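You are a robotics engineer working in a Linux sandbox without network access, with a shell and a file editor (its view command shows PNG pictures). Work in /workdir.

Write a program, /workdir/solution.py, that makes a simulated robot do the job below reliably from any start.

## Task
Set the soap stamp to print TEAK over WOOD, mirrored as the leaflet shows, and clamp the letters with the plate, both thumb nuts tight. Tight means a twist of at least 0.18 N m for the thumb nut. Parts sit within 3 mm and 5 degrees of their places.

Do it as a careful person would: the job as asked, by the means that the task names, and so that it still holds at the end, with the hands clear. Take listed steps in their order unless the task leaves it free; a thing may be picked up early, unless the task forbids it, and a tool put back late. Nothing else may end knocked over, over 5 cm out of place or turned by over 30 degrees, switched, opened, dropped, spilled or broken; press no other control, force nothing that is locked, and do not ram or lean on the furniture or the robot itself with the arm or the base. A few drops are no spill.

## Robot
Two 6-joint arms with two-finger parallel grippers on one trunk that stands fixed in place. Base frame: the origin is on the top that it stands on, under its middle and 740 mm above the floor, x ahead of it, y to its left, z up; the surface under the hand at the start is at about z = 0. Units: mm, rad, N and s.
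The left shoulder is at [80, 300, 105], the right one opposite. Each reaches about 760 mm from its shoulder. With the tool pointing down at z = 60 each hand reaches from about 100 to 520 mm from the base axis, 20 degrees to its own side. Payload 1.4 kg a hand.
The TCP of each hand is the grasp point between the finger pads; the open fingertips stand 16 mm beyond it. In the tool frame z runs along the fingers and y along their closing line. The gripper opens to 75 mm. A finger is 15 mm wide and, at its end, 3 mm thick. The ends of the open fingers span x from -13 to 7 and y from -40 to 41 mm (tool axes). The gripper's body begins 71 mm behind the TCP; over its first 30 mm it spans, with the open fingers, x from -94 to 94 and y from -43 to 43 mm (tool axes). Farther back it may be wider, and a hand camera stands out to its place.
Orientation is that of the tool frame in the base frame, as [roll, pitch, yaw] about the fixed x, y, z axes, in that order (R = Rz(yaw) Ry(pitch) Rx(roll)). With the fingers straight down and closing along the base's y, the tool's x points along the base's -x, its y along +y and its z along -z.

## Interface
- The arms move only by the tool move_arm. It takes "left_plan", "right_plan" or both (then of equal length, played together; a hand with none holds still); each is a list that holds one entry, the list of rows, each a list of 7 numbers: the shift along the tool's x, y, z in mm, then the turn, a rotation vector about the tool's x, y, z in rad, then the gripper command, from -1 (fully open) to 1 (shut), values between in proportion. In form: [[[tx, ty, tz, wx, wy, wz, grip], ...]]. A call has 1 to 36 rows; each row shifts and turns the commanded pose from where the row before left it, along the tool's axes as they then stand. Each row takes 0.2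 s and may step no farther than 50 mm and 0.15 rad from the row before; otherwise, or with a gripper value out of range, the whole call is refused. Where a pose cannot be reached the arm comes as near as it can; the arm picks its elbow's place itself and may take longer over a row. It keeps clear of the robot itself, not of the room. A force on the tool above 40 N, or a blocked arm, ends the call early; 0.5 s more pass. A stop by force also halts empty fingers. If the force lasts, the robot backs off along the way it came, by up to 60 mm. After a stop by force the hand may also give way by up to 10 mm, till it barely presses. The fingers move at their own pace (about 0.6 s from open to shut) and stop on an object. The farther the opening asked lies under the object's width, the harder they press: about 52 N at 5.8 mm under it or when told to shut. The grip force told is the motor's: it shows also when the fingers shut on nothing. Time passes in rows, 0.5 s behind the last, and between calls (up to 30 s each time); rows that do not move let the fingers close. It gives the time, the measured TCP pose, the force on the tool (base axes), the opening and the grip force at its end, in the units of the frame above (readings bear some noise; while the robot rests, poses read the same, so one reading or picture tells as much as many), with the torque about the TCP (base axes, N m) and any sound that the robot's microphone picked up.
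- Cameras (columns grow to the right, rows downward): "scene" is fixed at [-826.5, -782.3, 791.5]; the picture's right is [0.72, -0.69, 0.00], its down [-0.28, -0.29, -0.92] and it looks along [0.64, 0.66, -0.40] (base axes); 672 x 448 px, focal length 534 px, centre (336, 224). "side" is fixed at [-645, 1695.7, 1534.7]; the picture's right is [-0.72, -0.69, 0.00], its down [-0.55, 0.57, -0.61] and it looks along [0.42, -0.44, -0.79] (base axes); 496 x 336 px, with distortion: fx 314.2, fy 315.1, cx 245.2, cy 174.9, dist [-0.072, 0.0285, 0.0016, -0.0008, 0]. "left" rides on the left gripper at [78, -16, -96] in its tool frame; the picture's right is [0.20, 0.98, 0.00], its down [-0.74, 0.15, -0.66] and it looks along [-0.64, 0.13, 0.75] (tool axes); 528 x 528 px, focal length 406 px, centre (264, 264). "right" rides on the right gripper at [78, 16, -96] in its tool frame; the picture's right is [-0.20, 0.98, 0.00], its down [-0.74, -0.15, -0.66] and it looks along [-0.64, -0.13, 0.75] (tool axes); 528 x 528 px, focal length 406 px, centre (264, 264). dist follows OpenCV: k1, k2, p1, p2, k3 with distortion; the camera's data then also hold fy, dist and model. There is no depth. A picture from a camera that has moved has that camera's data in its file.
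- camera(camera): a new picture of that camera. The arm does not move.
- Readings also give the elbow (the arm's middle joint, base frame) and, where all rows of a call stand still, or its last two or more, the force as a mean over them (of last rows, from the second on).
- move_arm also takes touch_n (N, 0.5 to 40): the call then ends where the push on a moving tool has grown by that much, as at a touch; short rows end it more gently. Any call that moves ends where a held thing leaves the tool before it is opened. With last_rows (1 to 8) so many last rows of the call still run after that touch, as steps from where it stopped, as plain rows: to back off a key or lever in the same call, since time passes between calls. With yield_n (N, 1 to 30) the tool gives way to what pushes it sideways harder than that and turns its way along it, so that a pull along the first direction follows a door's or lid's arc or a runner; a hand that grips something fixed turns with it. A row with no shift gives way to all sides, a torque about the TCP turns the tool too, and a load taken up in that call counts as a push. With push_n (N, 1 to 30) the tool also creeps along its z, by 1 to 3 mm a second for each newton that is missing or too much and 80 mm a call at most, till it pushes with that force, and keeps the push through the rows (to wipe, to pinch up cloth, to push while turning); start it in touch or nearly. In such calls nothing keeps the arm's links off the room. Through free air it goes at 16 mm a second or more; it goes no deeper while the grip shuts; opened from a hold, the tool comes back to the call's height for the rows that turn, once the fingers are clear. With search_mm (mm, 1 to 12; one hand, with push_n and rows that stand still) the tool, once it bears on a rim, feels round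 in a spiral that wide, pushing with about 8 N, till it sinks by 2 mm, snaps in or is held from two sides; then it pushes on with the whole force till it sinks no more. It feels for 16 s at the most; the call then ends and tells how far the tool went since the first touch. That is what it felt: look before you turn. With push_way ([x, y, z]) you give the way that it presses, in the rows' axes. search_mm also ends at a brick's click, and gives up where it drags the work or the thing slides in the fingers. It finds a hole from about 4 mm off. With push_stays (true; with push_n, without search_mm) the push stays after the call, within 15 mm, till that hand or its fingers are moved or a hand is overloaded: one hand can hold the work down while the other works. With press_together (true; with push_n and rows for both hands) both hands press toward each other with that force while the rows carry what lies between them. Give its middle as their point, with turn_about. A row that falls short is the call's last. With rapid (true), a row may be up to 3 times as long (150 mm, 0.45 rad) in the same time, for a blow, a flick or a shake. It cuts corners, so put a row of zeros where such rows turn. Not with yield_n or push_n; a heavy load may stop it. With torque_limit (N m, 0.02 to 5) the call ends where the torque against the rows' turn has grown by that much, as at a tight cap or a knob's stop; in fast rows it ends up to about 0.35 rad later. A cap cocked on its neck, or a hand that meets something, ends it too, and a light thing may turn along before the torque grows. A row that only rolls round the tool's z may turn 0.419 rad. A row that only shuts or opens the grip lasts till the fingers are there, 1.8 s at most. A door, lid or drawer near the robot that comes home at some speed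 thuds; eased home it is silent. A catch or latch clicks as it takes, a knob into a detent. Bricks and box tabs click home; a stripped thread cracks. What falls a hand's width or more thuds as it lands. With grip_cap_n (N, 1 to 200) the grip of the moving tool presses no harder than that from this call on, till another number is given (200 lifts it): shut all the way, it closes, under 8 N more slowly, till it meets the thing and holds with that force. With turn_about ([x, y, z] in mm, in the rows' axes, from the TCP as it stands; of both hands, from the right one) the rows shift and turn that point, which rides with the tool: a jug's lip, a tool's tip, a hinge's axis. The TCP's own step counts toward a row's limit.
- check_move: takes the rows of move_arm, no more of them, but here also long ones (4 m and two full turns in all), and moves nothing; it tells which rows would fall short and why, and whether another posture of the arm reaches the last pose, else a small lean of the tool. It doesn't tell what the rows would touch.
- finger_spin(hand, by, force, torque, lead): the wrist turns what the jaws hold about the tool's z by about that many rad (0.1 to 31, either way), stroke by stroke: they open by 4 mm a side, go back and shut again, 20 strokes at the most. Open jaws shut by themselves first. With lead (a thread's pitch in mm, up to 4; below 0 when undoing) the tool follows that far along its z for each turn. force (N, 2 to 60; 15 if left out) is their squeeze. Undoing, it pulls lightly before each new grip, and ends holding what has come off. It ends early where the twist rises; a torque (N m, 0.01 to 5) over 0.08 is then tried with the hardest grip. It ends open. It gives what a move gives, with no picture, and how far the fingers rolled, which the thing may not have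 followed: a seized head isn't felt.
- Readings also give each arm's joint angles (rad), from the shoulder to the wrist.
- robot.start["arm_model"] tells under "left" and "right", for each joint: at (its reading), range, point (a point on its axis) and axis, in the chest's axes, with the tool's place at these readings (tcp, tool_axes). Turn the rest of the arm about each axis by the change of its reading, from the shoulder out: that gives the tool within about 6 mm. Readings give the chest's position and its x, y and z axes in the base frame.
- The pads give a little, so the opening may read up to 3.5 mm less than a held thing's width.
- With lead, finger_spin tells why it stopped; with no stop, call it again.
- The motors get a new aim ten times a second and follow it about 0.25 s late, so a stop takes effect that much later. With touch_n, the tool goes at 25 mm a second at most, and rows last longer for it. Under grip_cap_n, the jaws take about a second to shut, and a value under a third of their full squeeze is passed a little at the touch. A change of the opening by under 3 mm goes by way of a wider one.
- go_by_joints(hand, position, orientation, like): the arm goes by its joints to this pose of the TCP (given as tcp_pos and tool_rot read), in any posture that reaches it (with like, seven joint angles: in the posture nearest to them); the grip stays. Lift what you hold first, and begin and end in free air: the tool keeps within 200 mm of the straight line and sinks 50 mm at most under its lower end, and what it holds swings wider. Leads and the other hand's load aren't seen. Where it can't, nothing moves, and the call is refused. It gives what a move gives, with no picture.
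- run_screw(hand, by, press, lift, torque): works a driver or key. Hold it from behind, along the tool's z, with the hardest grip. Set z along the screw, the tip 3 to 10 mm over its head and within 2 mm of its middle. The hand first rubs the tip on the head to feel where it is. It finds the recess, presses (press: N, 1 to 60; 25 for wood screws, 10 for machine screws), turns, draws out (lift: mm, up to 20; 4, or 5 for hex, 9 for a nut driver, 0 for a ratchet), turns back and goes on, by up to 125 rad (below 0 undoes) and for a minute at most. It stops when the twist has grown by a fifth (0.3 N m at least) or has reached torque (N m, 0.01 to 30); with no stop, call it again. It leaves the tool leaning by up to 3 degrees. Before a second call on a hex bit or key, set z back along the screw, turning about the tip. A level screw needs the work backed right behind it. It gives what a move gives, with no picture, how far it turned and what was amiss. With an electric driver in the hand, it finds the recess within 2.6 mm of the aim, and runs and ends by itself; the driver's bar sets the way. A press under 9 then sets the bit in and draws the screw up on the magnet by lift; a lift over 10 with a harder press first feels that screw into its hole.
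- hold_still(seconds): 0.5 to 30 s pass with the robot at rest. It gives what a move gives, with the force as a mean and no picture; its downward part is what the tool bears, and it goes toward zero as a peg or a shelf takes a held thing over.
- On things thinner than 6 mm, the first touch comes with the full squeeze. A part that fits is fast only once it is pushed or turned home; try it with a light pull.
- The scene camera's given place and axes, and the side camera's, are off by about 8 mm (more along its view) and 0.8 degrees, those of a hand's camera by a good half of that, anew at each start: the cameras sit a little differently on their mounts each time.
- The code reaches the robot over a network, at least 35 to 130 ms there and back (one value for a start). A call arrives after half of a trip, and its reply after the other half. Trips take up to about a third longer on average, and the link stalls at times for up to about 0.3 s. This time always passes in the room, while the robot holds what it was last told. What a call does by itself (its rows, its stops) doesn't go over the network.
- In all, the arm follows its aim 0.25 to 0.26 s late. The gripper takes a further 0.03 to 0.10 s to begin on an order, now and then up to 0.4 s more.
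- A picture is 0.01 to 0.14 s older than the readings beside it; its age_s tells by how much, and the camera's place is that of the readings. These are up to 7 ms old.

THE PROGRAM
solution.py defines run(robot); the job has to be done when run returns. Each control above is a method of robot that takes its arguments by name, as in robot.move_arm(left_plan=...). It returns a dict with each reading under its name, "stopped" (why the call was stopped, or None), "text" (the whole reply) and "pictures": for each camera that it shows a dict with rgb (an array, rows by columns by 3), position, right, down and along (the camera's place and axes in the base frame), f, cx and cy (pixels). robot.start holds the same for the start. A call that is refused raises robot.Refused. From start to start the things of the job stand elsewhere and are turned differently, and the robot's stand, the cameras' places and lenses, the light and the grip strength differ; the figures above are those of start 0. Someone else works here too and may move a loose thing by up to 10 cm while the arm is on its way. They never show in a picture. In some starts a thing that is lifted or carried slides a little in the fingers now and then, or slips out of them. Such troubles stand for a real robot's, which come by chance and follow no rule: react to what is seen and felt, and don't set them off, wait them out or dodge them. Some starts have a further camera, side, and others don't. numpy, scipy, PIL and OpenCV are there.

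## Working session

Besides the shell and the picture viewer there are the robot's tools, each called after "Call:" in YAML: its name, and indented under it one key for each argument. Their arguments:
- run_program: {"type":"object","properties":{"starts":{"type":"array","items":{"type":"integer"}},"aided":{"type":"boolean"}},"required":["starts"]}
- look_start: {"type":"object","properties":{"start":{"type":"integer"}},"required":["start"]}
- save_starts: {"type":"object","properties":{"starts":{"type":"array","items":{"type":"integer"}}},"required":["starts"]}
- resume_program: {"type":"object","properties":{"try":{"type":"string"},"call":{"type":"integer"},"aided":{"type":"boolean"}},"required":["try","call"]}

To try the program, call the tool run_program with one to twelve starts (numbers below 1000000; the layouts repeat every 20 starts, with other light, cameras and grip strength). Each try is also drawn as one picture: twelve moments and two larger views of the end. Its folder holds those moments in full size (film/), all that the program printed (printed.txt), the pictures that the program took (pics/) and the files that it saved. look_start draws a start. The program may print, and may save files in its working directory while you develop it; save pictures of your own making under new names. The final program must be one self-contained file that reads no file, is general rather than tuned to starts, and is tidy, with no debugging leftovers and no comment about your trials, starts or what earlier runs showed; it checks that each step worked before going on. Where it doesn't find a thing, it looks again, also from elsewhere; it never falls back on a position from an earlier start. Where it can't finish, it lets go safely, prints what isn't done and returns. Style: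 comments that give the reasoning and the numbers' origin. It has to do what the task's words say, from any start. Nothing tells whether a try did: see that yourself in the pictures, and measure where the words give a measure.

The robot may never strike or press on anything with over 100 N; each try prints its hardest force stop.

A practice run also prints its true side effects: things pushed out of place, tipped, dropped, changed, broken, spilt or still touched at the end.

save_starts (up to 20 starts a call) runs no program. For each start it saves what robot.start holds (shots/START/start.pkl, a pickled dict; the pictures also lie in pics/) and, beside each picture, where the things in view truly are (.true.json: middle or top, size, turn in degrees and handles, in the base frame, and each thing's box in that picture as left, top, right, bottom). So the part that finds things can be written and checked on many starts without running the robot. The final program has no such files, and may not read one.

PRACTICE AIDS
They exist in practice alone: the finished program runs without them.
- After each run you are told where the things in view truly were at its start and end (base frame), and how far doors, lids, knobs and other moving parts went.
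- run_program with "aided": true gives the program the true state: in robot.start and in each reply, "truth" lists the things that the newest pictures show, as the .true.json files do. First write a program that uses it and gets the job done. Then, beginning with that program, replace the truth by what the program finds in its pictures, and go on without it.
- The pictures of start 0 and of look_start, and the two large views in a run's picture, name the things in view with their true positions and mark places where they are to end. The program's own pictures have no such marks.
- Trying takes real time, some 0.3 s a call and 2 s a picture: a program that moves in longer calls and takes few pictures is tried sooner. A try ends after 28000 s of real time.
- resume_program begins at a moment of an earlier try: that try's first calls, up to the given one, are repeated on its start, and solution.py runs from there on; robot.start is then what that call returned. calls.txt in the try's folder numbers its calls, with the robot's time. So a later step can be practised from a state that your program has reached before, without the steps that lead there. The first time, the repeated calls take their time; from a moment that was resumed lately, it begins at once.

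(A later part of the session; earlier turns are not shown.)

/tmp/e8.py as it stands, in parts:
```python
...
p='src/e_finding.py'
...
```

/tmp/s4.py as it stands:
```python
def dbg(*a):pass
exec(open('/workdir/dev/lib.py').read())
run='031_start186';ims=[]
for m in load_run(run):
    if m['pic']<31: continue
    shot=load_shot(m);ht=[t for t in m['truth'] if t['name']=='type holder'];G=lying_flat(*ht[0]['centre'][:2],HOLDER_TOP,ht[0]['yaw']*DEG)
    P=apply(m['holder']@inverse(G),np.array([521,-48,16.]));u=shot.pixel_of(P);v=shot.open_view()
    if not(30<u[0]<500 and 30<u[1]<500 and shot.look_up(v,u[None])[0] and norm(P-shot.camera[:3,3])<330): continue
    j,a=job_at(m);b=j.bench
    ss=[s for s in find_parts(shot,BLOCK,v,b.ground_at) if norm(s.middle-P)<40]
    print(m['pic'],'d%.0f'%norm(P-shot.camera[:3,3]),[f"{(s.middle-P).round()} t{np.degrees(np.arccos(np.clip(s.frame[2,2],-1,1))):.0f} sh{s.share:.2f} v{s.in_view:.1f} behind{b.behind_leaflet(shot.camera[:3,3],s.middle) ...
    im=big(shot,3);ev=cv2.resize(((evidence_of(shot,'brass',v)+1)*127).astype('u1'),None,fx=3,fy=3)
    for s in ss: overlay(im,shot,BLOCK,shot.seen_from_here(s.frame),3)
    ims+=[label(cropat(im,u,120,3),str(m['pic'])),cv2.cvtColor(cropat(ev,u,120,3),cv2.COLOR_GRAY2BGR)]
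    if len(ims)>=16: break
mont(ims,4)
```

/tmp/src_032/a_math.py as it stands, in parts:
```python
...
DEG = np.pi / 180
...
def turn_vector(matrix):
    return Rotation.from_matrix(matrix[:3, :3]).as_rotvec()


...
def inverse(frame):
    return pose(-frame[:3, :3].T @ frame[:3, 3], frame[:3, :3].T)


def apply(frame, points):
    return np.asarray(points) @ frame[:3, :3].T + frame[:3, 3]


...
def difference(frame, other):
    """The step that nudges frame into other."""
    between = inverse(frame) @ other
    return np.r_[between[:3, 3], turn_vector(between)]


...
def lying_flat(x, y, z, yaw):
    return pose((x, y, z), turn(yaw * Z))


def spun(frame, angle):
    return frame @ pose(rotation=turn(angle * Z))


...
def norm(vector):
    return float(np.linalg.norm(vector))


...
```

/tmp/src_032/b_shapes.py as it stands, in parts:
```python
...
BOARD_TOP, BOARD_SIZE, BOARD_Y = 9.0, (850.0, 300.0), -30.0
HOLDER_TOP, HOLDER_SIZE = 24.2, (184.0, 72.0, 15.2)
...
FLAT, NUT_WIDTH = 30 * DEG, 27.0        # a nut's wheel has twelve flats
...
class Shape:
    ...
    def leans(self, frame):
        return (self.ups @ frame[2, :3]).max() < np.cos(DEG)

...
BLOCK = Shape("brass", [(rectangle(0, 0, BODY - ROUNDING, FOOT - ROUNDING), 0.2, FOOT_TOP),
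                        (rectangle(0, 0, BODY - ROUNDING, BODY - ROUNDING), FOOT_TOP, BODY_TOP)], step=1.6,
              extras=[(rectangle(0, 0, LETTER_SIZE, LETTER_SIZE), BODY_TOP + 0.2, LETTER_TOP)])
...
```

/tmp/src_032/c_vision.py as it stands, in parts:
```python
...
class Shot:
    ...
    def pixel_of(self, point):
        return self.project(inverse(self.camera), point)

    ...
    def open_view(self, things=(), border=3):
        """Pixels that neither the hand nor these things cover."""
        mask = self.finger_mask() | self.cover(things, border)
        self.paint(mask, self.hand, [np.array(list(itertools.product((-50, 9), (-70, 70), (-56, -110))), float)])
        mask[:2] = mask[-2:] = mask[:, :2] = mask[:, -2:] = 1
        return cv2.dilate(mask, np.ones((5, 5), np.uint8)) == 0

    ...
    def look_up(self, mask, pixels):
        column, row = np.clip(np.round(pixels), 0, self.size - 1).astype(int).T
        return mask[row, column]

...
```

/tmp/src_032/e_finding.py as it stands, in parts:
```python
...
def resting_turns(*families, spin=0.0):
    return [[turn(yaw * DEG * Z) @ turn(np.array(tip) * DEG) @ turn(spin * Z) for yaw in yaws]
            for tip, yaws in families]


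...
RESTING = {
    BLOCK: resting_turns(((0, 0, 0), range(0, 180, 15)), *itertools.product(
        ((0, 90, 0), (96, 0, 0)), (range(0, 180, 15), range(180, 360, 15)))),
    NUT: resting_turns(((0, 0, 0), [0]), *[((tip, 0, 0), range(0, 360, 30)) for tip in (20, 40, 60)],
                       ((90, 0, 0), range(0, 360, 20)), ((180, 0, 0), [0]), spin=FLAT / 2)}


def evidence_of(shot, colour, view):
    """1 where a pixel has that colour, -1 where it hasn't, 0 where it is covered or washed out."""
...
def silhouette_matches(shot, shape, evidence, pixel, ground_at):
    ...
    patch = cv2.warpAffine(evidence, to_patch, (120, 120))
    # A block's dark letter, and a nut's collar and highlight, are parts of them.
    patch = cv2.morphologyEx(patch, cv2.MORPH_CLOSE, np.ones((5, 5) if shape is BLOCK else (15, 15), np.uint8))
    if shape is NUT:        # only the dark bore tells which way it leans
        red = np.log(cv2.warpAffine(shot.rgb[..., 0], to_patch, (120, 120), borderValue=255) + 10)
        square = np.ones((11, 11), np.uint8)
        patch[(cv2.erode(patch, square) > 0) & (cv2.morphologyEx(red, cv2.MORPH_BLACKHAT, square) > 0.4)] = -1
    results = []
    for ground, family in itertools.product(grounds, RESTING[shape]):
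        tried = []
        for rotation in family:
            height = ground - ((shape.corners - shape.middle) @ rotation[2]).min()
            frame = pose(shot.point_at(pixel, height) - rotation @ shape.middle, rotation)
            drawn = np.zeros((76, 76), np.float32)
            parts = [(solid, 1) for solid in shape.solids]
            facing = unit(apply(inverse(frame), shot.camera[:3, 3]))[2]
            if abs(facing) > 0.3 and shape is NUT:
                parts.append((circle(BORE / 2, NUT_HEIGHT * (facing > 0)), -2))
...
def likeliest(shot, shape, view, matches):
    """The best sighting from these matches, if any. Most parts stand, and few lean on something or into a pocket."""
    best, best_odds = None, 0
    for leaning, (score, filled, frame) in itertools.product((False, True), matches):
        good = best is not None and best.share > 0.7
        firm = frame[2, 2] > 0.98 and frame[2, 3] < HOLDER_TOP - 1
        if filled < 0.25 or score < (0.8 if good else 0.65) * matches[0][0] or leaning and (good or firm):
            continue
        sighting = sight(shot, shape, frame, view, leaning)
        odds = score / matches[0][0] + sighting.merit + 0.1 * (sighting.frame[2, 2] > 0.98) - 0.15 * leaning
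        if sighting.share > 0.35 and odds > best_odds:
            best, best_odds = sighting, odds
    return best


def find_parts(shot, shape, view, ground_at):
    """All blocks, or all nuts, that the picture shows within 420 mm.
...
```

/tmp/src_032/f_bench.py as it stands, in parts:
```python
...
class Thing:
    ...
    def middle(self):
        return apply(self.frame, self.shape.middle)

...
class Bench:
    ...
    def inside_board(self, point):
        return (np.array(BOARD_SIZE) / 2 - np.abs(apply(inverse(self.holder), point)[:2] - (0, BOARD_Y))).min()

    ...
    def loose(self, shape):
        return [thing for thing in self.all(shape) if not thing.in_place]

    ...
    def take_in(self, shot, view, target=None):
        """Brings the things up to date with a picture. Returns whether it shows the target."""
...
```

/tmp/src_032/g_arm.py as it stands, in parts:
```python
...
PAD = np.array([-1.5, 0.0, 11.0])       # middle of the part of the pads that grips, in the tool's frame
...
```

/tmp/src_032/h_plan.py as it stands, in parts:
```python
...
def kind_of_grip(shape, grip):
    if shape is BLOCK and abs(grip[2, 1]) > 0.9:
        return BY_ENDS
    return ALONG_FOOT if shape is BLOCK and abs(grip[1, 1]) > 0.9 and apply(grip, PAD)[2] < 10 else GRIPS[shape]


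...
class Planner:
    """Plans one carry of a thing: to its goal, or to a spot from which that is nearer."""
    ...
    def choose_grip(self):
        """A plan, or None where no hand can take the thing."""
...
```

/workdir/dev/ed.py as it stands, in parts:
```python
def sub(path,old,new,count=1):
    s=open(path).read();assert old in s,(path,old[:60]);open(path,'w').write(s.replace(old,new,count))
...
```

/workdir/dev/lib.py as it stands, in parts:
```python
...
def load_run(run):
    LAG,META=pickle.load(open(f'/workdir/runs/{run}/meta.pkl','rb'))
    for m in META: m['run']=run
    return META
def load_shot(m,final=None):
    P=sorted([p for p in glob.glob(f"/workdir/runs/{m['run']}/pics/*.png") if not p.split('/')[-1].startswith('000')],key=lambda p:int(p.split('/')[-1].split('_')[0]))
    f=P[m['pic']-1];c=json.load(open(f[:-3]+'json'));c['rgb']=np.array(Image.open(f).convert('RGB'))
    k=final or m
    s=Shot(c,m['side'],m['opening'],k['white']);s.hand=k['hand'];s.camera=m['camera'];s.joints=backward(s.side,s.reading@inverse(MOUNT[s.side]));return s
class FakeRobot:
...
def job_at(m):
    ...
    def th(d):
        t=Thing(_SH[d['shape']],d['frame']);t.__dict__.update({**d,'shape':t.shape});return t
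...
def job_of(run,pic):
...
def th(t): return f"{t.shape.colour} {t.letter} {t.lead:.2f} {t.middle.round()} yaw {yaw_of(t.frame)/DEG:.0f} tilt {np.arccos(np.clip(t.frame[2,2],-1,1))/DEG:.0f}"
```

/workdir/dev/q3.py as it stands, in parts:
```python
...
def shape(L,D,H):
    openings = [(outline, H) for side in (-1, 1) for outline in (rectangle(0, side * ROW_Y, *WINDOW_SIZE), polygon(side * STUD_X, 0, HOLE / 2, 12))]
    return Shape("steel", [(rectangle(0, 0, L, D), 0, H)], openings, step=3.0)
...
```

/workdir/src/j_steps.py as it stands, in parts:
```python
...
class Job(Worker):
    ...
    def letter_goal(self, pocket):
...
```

```bash
cd /workdir; cat > /tmp/e2.py <<'EOF'
exec(open('/workdir/dev/ed.py').read())
f='src/e_finding.py'
sub(f,'''                       ((90, 0, 0), range(0, 360, 20)), ((180, 0, 0), [0]), spin=FLAT / 2)}
''','''                       ((90, 0, 0), range(0, 360, 20)), ((180, 0, 0), [0]), spin=FLAT / 2)}
# Over the board's edge a block may also hang down, by its head or by its foot.
HANGING = resting_turns(*[(tip * axis, range(0, 360, 20)) for tip in (65, 120) for axis in (X, Y)])
''')
sub(f,'''    for ground, family in itertools.product(grounds, RESTING[shape]):
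''','''    hanging = [(0, family) for family in HANGING if shape is BLOCK and grounds >= {0, BOARD_TOP}]
    for ground, family in [*itertools.product(grounds, RESTING[shape]), *hanging]:
''')
sub(f,'''        if filled < 0.25 or score < (0.8 if good else 0.65) * matches[0][0] or leaning and (good or firm):
            continue
''','''        if filled < 0.25 or score < (0.8 if good else 0.65) * matches[0][0]:
            continue
        if (good or firm) if leaning else shape is BLOCK and shape.leans(frame):
            continue
''')
EOF
python3 /tmp/e2.py; time python3 /tmp/s4.py
```

```text
32 d290 ['[ 1.  1. -1.] t124 sh0.71 v1.0 behindFalse']
35 d266 ['[-2.  0. -0.] t126 sh0.89 v0.9 behindFalse']
36 d239 ['[ 0.  1. -1.] t125 sh0.61 v1.0 behindFalse']
38 d210 ['[ 1. -2. -1.] t125 sh0.80 v1.0 behindFalse']
39 d207 ['[-0. -0.  1.] t128 sh0.88 v1.0 behindFalse']
81 d319 ['[-2. -3.  1.] t106 sh0.57 v1.0 behindFalse']
84 d309 ['[-8.  3. 11.] t0 sh0.80 v0.9 behindFalse']
85 d211 ['[-8.  0. 14.] t0 sh0.63 v1.0 behindFalse']
real	0m13.696s
user	0m13.829s
sys	0m0.076s
```

```bash
cd /workdir; cat > /tmp/s5.py <<'EOF'
import sys
def dbg(*a):pass
exec(open('/workdir/dev/lib.py').read())
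runs=sorted(p.split('/')[-2] for p in glob.glob('runs/03[01]_*/meta.pkl'))[int(sys.argv[1])::2]
H=HANGING;n=0;t0=time.time();T=[0,0];stat={}
for run in runs:
  cnt=0
  for m in load_run(run)[::3]:
    ht=[t for t in m['truth'] if t['name']=='type holder']
    if not ht or m['holder'] is None or m['held']: continue
    G=lying_flat(*ht[0]['centre'][:2],HOLDER_TOP,ht[0]['yaw']*DEG)
    if norm(difference(G,m['holder'])[3:])>1: G=spun(G,np.pi)
    shot=load_shot(m);v=shot.open_view();j,a=job_at(m);b=j.bench
    tb=[(apply(m['holder']@inverse(G),np.array(t['centre'])),t) for t in m['truth'] if 'block' in t['name']]
    near=[(P,t) for P,t in tb if abs(b.inside_board(P))<30 and norm(P-shot.camera[:3,3])<400 and shot.look_up(v,shot.pixel_of(P)[None])[0]]
    if not near: continue
    cnt+=1
    if cnt>7: break
    out=[]
    for k,HANGING in enumerate(([],H)):
        t1=time.time();ss=find_parts(shot,BLOCK,v,b.ground_at);T[k]+=time.time()-t1
        o=[]
        for P,t in near:
            s=min(ss,key=lambda s:norm(s.middle-P),default=None)
            if s is None or norm(s.middle-P)>20: o.append('miss')
            else:
                tl=np.degrees(np.arccos(np.clip(s.frame[2,2],-1,1)))
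                o.append('ok' if abs(tl-t['tilt'])<15 else f'bad{tl:.0f}/{t["tilt"]} sh{s.share:.2f}')
        out.append(o)
    for x,y in zip(*out):
        stat[x[:3],y[:3]]=stat.get((x[:3],y[:3]),0)+1
        if x[:3]!=y[:3]: print(run,m['pic'],x,'->',y)
  if time.time()-t0>240: break
print(stat,T)
EOF
python3 /tmp/s5.py 0 > /tmp/o0 2>&1 & python3 /tmp/s5.py 1 > /tmp/o1 2>&1; wait; cat /tmp/o0 /tmp/o1
```

```text
031_start186 31 bad79/126 sh0.53 -> ok
031_start186 82 bad69/126 sh0.62 -> ok
031_start186 88 bad90/126 sh0.44 -> ok
{('mis', 'mis'): 15, ('ok', 'ok'): 53, ('bad', 'bad'): 2, ('bad', 'ok'): 3} [85.66917133331299, 85.49804043769836]
{('ok', 'ok'): 59, ('mis', 'mis'): 15, ('bad', 'bad'): 2} [93.85582375526428, 96.85959887504578]
```

```bash
cd /workdir; cat > /tmp/s6.py <<'EOF'
def dbg(*a):pass
exec(open('/workdir/dev/lib.py').read())
for pic in (35,38,39):
    j,a,m=job_of('031_start186',pic);b=j.bench;shot=load_shot(m)
    b.take_in(shot,shot.open_view())
    t=min(b.loose(BLOCK),key=lambda t:norm(t.middle[:2]-(521,-48)));t0=time.time()
    p=Planner(j.arms,b,t,j.letter_goal(j.pockets[0])).choose_grip()
    print(pic,th(t),p and (p.arm.side,kind_of_grip(BLOCK,p.grip).width,p.approach.opening,p.approach.room,(turn_vector(p.approach.skew)/DEG).round(),apply(p.grip,PAD).round(1),(t.frame@p.grip)[:3,2].round(2)),'%.1fs'%(time.time()-t0))
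EOF
python3 /tmp/s6.py; sed -n 1,396p src/i_job.py
```

```text
35 brass L 3.00 [510. -52.  11.] yaw -24 tilt 79 ('right', 15.0, 31.0, 1.2, array([  0.,   0., -22.]), array([ 5.5,  0. , 25. ]), array([ 0.25,  0.19, -0.95])) 1.0s
38 brass None 0.00 [510. -57.  20.] yaw -1 tilt 86 ('right', 15.0, 22.0, 1.2, array([0., 0., 0.]), array([-0. , -5.5, 25. ]), array([ 0.81, -0.  , -0.58])) 1.6s
39 brass None 0.00 [518. -55.  17.] yaw -3 tilt 128 ('right', 20.0, 36.0, 1.2, array([-15.,   0.,  22.]), array([0. , 0. , 3.5]), array([ 0.2 , -0.01, -0.98])) 9.0s
# ----------------------------------------------------------------------------------------------
# Getting to know the bench, and taking and carrying things
# ----------------------------------------------------------------------------------------------

class Failure(Exception):
    """The job can't be finished."""


class Worker:
    """Both arms with their cameras: what every step of the job has in common."""

    def __init__(self, robot):
        self.robot, self.bench = robot, Bench()
        self.arms = [Arm(robot, side, self.bench) for side in ("right", "left")]
        self.holder_views = []      # arm, joint readings and fit of each calibration picture
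        self.search_poses = []
        self.trouble = None         # the last setback, till what it left behind has been seen to

    def go(self, arm, tool):
        for other in self.arms:
            if other is not arm:
                other.park()
        arm.travel(tool)

    # Calibration

    def survey(self):
        """Looks round from near the arms' bases, as the leaflet and the wall may stand anywhere farther out."""
        places = [(azimuth, 240, 160) for azimuth in (25, 50, 75)] + [(azimuth, 130, 140) for azimuth in (65, 35, 5)]
        shots = []
        for arm in self.arms:
            own = [arm.shoot()]
            for place in places:
                arm.travel(arm.facing(*place))
                own.append(arm.shoot())
            arm.hand, arm.open_shot = fit_fingers(own).frame, own[0]
            for shot in own:
                arm.place_camera(shot)
            # The fingers are of a neutral dark grey.
            fingers = cv2.erode(own[0].finger_mask(), np.ones((9, 9), np.uint8)) > 0
            arm.white = np.median([shot.raw[fingers].mean(0) for shot in own], axis=0)
            for shot in own:
                shot.balance(arm.white)
            shots += [(arm, shot) for shot in own]
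        score, holder = search_flat([shot for _, shot in shots], HOLDER, HOLDER_TOP, (350, 0), 350)[0]
        if score < 0.4:
            raise Failure("the holder is not to be seen")
        # The stamp faces the one who sets it.
        self.bench.set_holder(holder if holder[:2, 1] @ holder[:2, 3] > 0 else holder @ pose(rotation=turn(np.pi * Z)))
        for arm in self.arms[::-1]:
            shots += [(arm, shot) for shot in self.view_holder(arm)]
        self.bench.things.append(Thing(PLATE, self.bench.on_rests))
        self.bench.search_anew()
        for arm, shot in shots:
            arm.place_camera(shot)
            self.bench.take_in(shot, shot.open_view())
        dbg("survey", self)  #DBG

    def view_holder(self, arm):
        """Calibrates an arm on pictures of the holder from five unlike poses."""
        shots, poses, good = [], [], 0
        while good < 5 and len(poses) < 12:
            if self.face(self.bench.holder[:3, 3], poses, (15, 45), arms=[arm]) is None:
                continue
            shot = arm.shoot()
            shots.append(shot)
            guess = self.bench.holder
            if good < 2:
                guess = search_flat([shot], HOLDER, HOLDER_TOP, guess[:2, 3], 60)[0][1]
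                guess = guess @ pose(rotation=turn(np.pi * Z * (guess[:3, 1] @ self.bench.holder[:3, 1] < 0)))
            trust = weights(10, 10, 15, 0.06, 0.06, 0.07)
            fit = fit_shape(shot, HOLDER, shot.seen_from_here(guess), trust, 25, restarts=12)
            dbg("fit", "calib", shot, HOLDER, fit)  #DBG
            if fit.share > 0.75 and fit.matched > 80:
                good += 1
                self.holder_views.append((arm, shot.joints, fit))
                self.calibrate()
        if good < 2:
            raise Failure(f"the {arm.side} hand's camera does not make out the holder")
        return shots

    def calibrate(self):
        """Finds the joints' offsets and the holder's place that agree best with all its pictures."""
        spreads, usual = np.tile(ERROR_SPREADS, 2), np.tile(USUAL_ERRORS, 2)
        # Beside the fit's own error there is the play of the joints: 0.4 mm and 0.002 rad.
        play = np.diag(np.square([0.4] * 3 + [0.002] * 3))
        roots = [np.linalg.cholesky(np.linalg.inv(np.linalg.inv(fit.information + 1e-6 * np.eye(6)) + play)).T
                 for _, _, fit in self.holder_views]

        def misses(values):
            holder = lying_flat(*values[-3:-1], HOLDER_TOP, values[-1])
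            errors = dict(zip(self.arms, values[:-3].reshape(2, -1)))
            return np.concatenate([(values[:-3] - usual) / spreads] + [
                root @ difference(fit.frame, arm.hand @ inverse(arm.tool_at(joints, errors[arm])) @ holder)
                for root, (arm, joints, fit) in zip(roots, self.holder_views)])

        start = np.r_[self.arms[0].errors, self.arms[1].errors, self.bench.holder[:2, 3], yaw_of(self.bench.holder)]
        values = least_squares(misses, start, loss="soft_l1", f_scale=2, x_scale=np.r_[spreads, 10, 10, 0.04],
                               max_nfev=25).x
        for arm, errors in zip(self.arms, values[:-3].reshape(2, -1)):
            arm.errors = errors
        self.bench.set_holder(lying_flat(*values[-3:-1], HOLDER_TOP, values[-1]))
        dbg("calib", self, misses(values))  #DBG

    # Looking

    def look(self, arm, target=None):
        """Takes a picture and brings the bench up to date. Returns whether it shows the target."""
        shot = arm.shoot()
        return self.bench.take_in(shot, self.view_past_load(arm, shot), target)

    @staticmethod
    def view_past_load(arm, shot):
        if arm.held is None:
            return shot.open_view()
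        return shot.open_view([(shot.hand @ inverse(arm.grip), arm.held.shape)], 13)

    def face(self, point, earlier, slants, arms=None, **wishes):
        """Brings an open hand's camera before a point, and returns that arm, if any gets there.

        The pose is unlike the earlier ones, and is added to them.
        """
        for _ in range(3):
            arm, tool = choose_view(arms or self.arms, self.bench, point, earlier, slants, **wishes)
            if arm is None:
                break
            earlier.append(tool)
            try:
                self.go(arm, tool)
            except Setback:
                continue
            if arm.width < FULL_OPENING - 5:
                arm.set_opening(FULL_OPENING)
            return arm
        earlier.append(np.eye(4))
        return None

    def look_at(self, thing):
        """Its face tells which part it is; how it lies is better seen from above."""
        normal = Z if thing.looks else unit(thing.frame[:3, 2] + 0.3 * Z)
        arm = self.face(thing.middle, thing.looks, (20, 32), normal=normal)
        return arm is not None and self.look(arm, thing)

    def search_further(self, among=True):
        """Looks at the nearest of these cells that has not been searched. Returns whether there is any."""
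        bench = self.bench
        cells, wanted = bench.cells[(bench.wanting > 0) & among], bench.wanting.copy()
        if len(cells):
            point = cells[np.linalg.norm(cells - bench.last_loss, axis=1).argmin()]
            arm = self.face(point, self.search_poses, (20, 45), searching=True)
            # A part is at least as large as a cell, and the next search covers what this one skips.
            near = np.linalg.norm(bench.cells - point, axis=1) < (35 if arm else 70)
            if arm is not None:
                self.look(arm)
            bench.wanting -= near & (bench.wanting == wanted)
        return len(cells) > 0

    def fallen_on_holder(self, shape):
        """The topmost thing of that shape that lies loose on the holder, if any, after a close look at it."""
        while True:
            fallen = [thing for thing in self.bench.loose(shape) if self.bench.over_holder(thing.middle)]
            thing = max(fallen, key=lambda one: one.middle[2], default=None)
            if thing is None:
                if not self.search_further(self.bench.over_holder(self.bench.cells)):
                    return None
            elif len(thing.looks) < 2:
                self.look_at(thing)
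            else:
                return thing

    def seek(self, shape, letter=None):
        """A loose thing of that shape and letter. Reads doubtful letters, then searches the bench.

        Whatever has fallen on the holder comes first, as it is in the way there.
        """
        for _ in range(2):
            while True:
                if fallen := self.fallen_on_holder(shape):
                    return fallen
                things = self.bench.loose(shape)
                fitting = [thing for thing in things if thing.known and thing.letter == letter]
                if fitting:
                    return max(fitting, key=lambda thing: (-len(thing.bad_grips), thing.upright, thing.worth))
                doubtful = sorted((thing for thing in things if not thing.known), reverse=True,
                                  key=lambda thing: (thing.letter == letter, -len(thing.looks), thing.worth))
                unread = [thing for thing in doubtful if len(thing.looks) < 2 + thing.upright]
                # A lying block is stood up to be read; one that seems to bear another letter only at the last.
                lying = [thing for thing in doubtful if not thing.upright and thing.worth > 0.0015]
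                likely = [thing for thing in lying if thing.letter == letter or thing.lead < 2 * SURE]
                if unread:
                    self.look_at(unread[0])
                elif likely:
                    return likely[0]
                elif not self.search_further():
                    break
            if lying:
                return lying[0]
            self.bench.search_anew(self.bench.last_loss)
        raise Failure("the next part is not to be found")

    # Taking and setting down

    def plan_for(self, thing, goal):
        plan = Planner(self.arms, self.bench, thing, goal).choose_grip()
        dbg("plan", thing, plan)  #DBG
        if plan is None:
            self.look_at(thing)
            raise Setback("no hand can take it")
        return plan

    def take(self, thing, plan, letter=None):
        """Closes in on a thing, looking anew at each stage since it may be moved meanwhile, and takes it."""
        arm, grip, opening = plan.arm, plan.grip @ plan.approach.skew, plan.approach.opening
        planned = thing.frame
        # Drawn back along its fingers, the hand has the thing in view however it is tilted.
        room, points = self.bench.obstacles(), hand_points(FULL_OPENING)
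        lookouts = [planned @ grip @ pose(-back * Z) for back in (65, 50, 35)]
        lookouts = [tool for tool in lookouts
                    if arm.margin(tool) > SAFE_MARGIN and crowding(room, points, tool, []) < 1]
        try:
            self.go(arm, (lookouts + [planned @ grip @ pose(-STRAIGHT * Z)])[0])
        except Setback:
            thing.bad_grips.append((arm.side, planned @ grip))
            raise
        for stage in range(4):
            if not self.look(arm, thing):
                thing.worth = 0.0
                if thing in self.bench.things:
                    thing.bad_grips.append((arm.side, planned @ grip))
                    if not self.look_at(thing) and len(thing.bad_grips) > 2 and thing in self.bench.things:
                        self.bench.things.remove(thing)
                raise Setback("it is not where it was")
            if thing.shape is BLOCK and not thing.upright and planned[:3, 0] @ thing.frame[:3, 0] < 0:
                # Its letter now reads the other way round, which is all the same for standing it up.
                half = spun(pose(), np.pi)
                planned, grip, plan = planned @ half, half @ grip, plan._replace(grip=half @ plan.grip)
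            change = difference(planned, thing.frame)
            dbg("take", thing, change)  #DBG
            unwanted = thing.known and thing.letter != letter and not self.bench.over_holder(thing.middle)
            if norm(change[:3]) > 25 or norm(change[3:]) > 0.3 or unwanted:
                raise Setback("it lies otherwise than it seemed to")
            ready = drawn_back(thing.frame @ grip)
            if stage and norm(difference(arm.tool, ready)[:3]) < 5:
                break
            arm.order_opening(opening)
            arm.travel(ready, opening)
        gripping = placed(self.bench.settled(thing) @ grip, hand_points(opening))
        if self.bench.obstacles(thing)(gripping) < plan.approach.room - 1.2:
            raise Setback("there is no room for the fingers")
        self.grasp(thing, plan)

    def grasp(self, thing, plan):
        """Grips and lifts a thing before which the hand stands ready."""
        arm, goal = plan.arm, thing.frame @ plan.grip @ plan.approach.skew
        arm.glide(goal @ pose(-12 * Z), goal, pace=5)
        miss = difference(arm.tool, goal)
        if norm(miss[:3]) < 4:
            arm.set_opening(0)
        dbg("grip", arm, miss)  #DBG
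        if not arm.closed_on(kind_of_grip(thing.shape, plan.grip).width):
            thing.bad_grips.append((arm.side, goal))
            self.let_go(arm, plan.approach.opening + 4)
            raise Setback("the fingers did not close on it")
        arm.held = thing
        arm.grip = arm.first_grip = plan.grip @ inverse(goal) @ arm.tool
        self.bench.things.remove(thing)
        arm.lift(12)
        self.check_hold(arm, arm.shoot())

    def measure_hold(self, arm, shot, loose=1):
        """Measures how the thing lies in the fingers, which it may have slid in by about loose mm.

        Returns whether it is seen.
        """
        shape = arm.held.shape
        guess = shot.hand @ inverse(arm.grip)
        # Its like would be taken for a part of it, and the letters stand out of the plate's windows.
        view = shot.open_view([(shot.seen_from_here(thing.frame), thing.shape)
                               for thing in self.bench.things if thing.shape in (shape, BLOCK)])
        if shape is not PLATE:
            view |= shot.open_view() & (cv2.erode(shot.cover([(guess, shape)], 1), np.ones((7, 7), np.uint8)) > 0)
        # The pads fix it along their closing line and against turning about any other line.
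        to_tool = np.kron(np.eye(2), arm.grip[:3, :3].T)
        trust = to_tool.T @ weights(1.5 * loose, 1.0, 1.0 * loose, 0.02, 0.03 * loose, 0.02) @ to_tool
        # It may have stayed put, moved a little, or slipped down. A fit for the one ends on other edges
        # if the other is true, so all are tried. The farther it has moved, the better it has to match.
        best, best_score = None, 0
        for slip, reach, restarts in ((0, 2, 0), (0, 8, 3), (5, 8, 3)):
            start = shot.seen_from_here(shifted(shot.camera @ guess, -slip * Z))
            fit = fit_shape(shot, shape, start, trust, reach * loose, view, restarts * loose)
            strayed, moved = (norm(apply(frame, shape.middle) - apply(fit.frame, shape.middle))
                              for frame in (start, guess))
            score = fit.share - 0.04 * strayed / loose - 0.015 * slip
            credible = fit.matched > 50 or (fit.share > 0.4 if moved < 2.5 else fit.share > 0.6 and fit.matched > 18)
            dbg("fit", "hold%d%d" % (slip, reach), shot, shape, fit, guess) if not credible else None  #DBG
            if credible and score > best_score:
                best, best_score = fit, score
            if best_score > 0.85:
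                break
        if best is not None:
            dbg("fit", "hold", shot, shape, best, guess)  #DBG
            arm.grip = inverse(best.frame) @ shot.hand
        return best is not None

    def check_hold(self, arm, shot, strictly=False):
        """Strictly, it is not enough that the fingers feel the thing."""
        if arm.dropped:
            raise Setback("it has slipped out of the fingers")
        if not (self.measure_hold(arm, shot) or self.measure_hold(arm, shot, 5)) and strictly:
            raise Setback("it is not seen in the fingers")

    def let_go(self, arm, opening):
        """Opens the fingers where they are and draws them back."""
        if arm.held is not None:
            arm.held.frame, arm.held.worth = arm.load, 0.002
            self.bench.things.append(arm.held)
            arm.held = None
        arm.set_opening(opening)
        back = drawn_back(arm.tool)
        arm.glide(back if arm.margin(back) > 0 else shifted(arm.tool, 10 * Z))

    def set_down(self, arm, goal):
        """Sets what the hand holds on a free spot, chosen with the next grip in mind."""
        thing, opening = arm.held, kind_of_grip(arm.held.shape, arm.grip).opening
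        for _ in range(4):
            tool = Planner(self.arms, self.bench, thing, goal).choose_spot([(arm, arm.grip, 0.0)])[2]
            if tool is None:
                break
            grip, spot = arm.grip, tool @ inverse(arm.grip)
            ground = apply(spot, thing.shape.corners)[:, 2].min()
            thing.bad_spots.append(spot[:3, 3])
            self.go(arm, shifted(tool, 15 * Z))
            shot = arm.shoot()
            self.check_hold(arm, shot)
            self.bench.take_in(shot, self.view_past_load(arm, shot))
            tool = shifted(tool, (ground - apply(tool @ inverse(arm.grip), thing.shape.corners)[:, 2].min()) * Z)
            free = crowding(self.bench.obstacles(), arm.outline(opening), shifted(tool, 4 * Z), [], 0)
            if norm(difference(grip, arm.grip)[3:]) < 0.1 and np.isfinite(free):
                # The arm gives about 0.6 mm for each newton, so it needs no stop on the force.
                arm.glide(shifted(tool, 8 * Z), shifted(tool, -4 * Z), pace=3, pressing=True)
                dbg("down", arm, tool)  #DBG
                arm.glide(shifted(arm.tool, -0.5 * Z), pace=4, pressing=True)
                self.let_go(arm, opening + 4)
                # From an edge it drops onto a face.
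                standing = lying_flat(*thing.frame[:2, 3], ground, yaw_of(thing.frame))
                thing.frame = standing if thing.frame[2, 2] > 0.5 else thing.shape.levelled(thing.frame)
                thing.looks, thing.bad_grips, thing.bad_spots = [], [], []
                return
        raise Setback("there is no free spot to set a part down")

    def fetch(self, shape, goal, letter=None):
        """Returns an arm that holds such a thing in a grip that can bring it to the goal."""
        for _ in range(5):
            thing = self.seek(shape, letter)
            plan = self.plan_for(thing, goal)
            self.take(thing, plan, letter)
            if plan.direct and thing.known and thing.letter == letter:
                return plan.arm
            self.set_down(plan.arm, goal)
        raise Setback("it does not come to lie well in the hand")

    def persist(self, step, goal, *arguments):
        """Tries a step till it works. After a setback the hands are emptied, so that it can begin anew."""
        for _ in range(12):
            try:
                for arm in self.arms:
                    self.empty(arm, goal)
                return step(goal, *arguments)
            except Setback as setback:
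                self.trouble = setback
                dbg("note", "SETBACK", setback)  #DBG
        raise Failure(self.trouble)

    def empty(self, arm, goal):
        if arm.dropped:
            arm.held = None
            self.bench.search_anew(arm.tool[:3, 3])
        if arm.held is not None:
            self.set_down(arm, goal)

    def withdraw(self):
        """Lets go of anything still held, low over what is under it, and brings the hands clear."""
        for arm in self.arms:
            with contextlib.suppress(Setback):
                if arm.held is not None and not arm.dropped:
                    lowest = apply(arm.load, arm.held.shape.corners)[:, 2].min()
                    lower = shifted(arm.tool, (self.bench.ground_at(arm.tool[:3, 3]) - lowest - 2) * Z)
                    arm.send(arm.rows_through([forward(arm.side, arm.joints_for(lower))], 5), touch_n=6)
                    self.let_go(arm, arm.width + 12)
            try:
                arm.park()
            except Setback:
                arm.held = None
                arm.lift(60)
```

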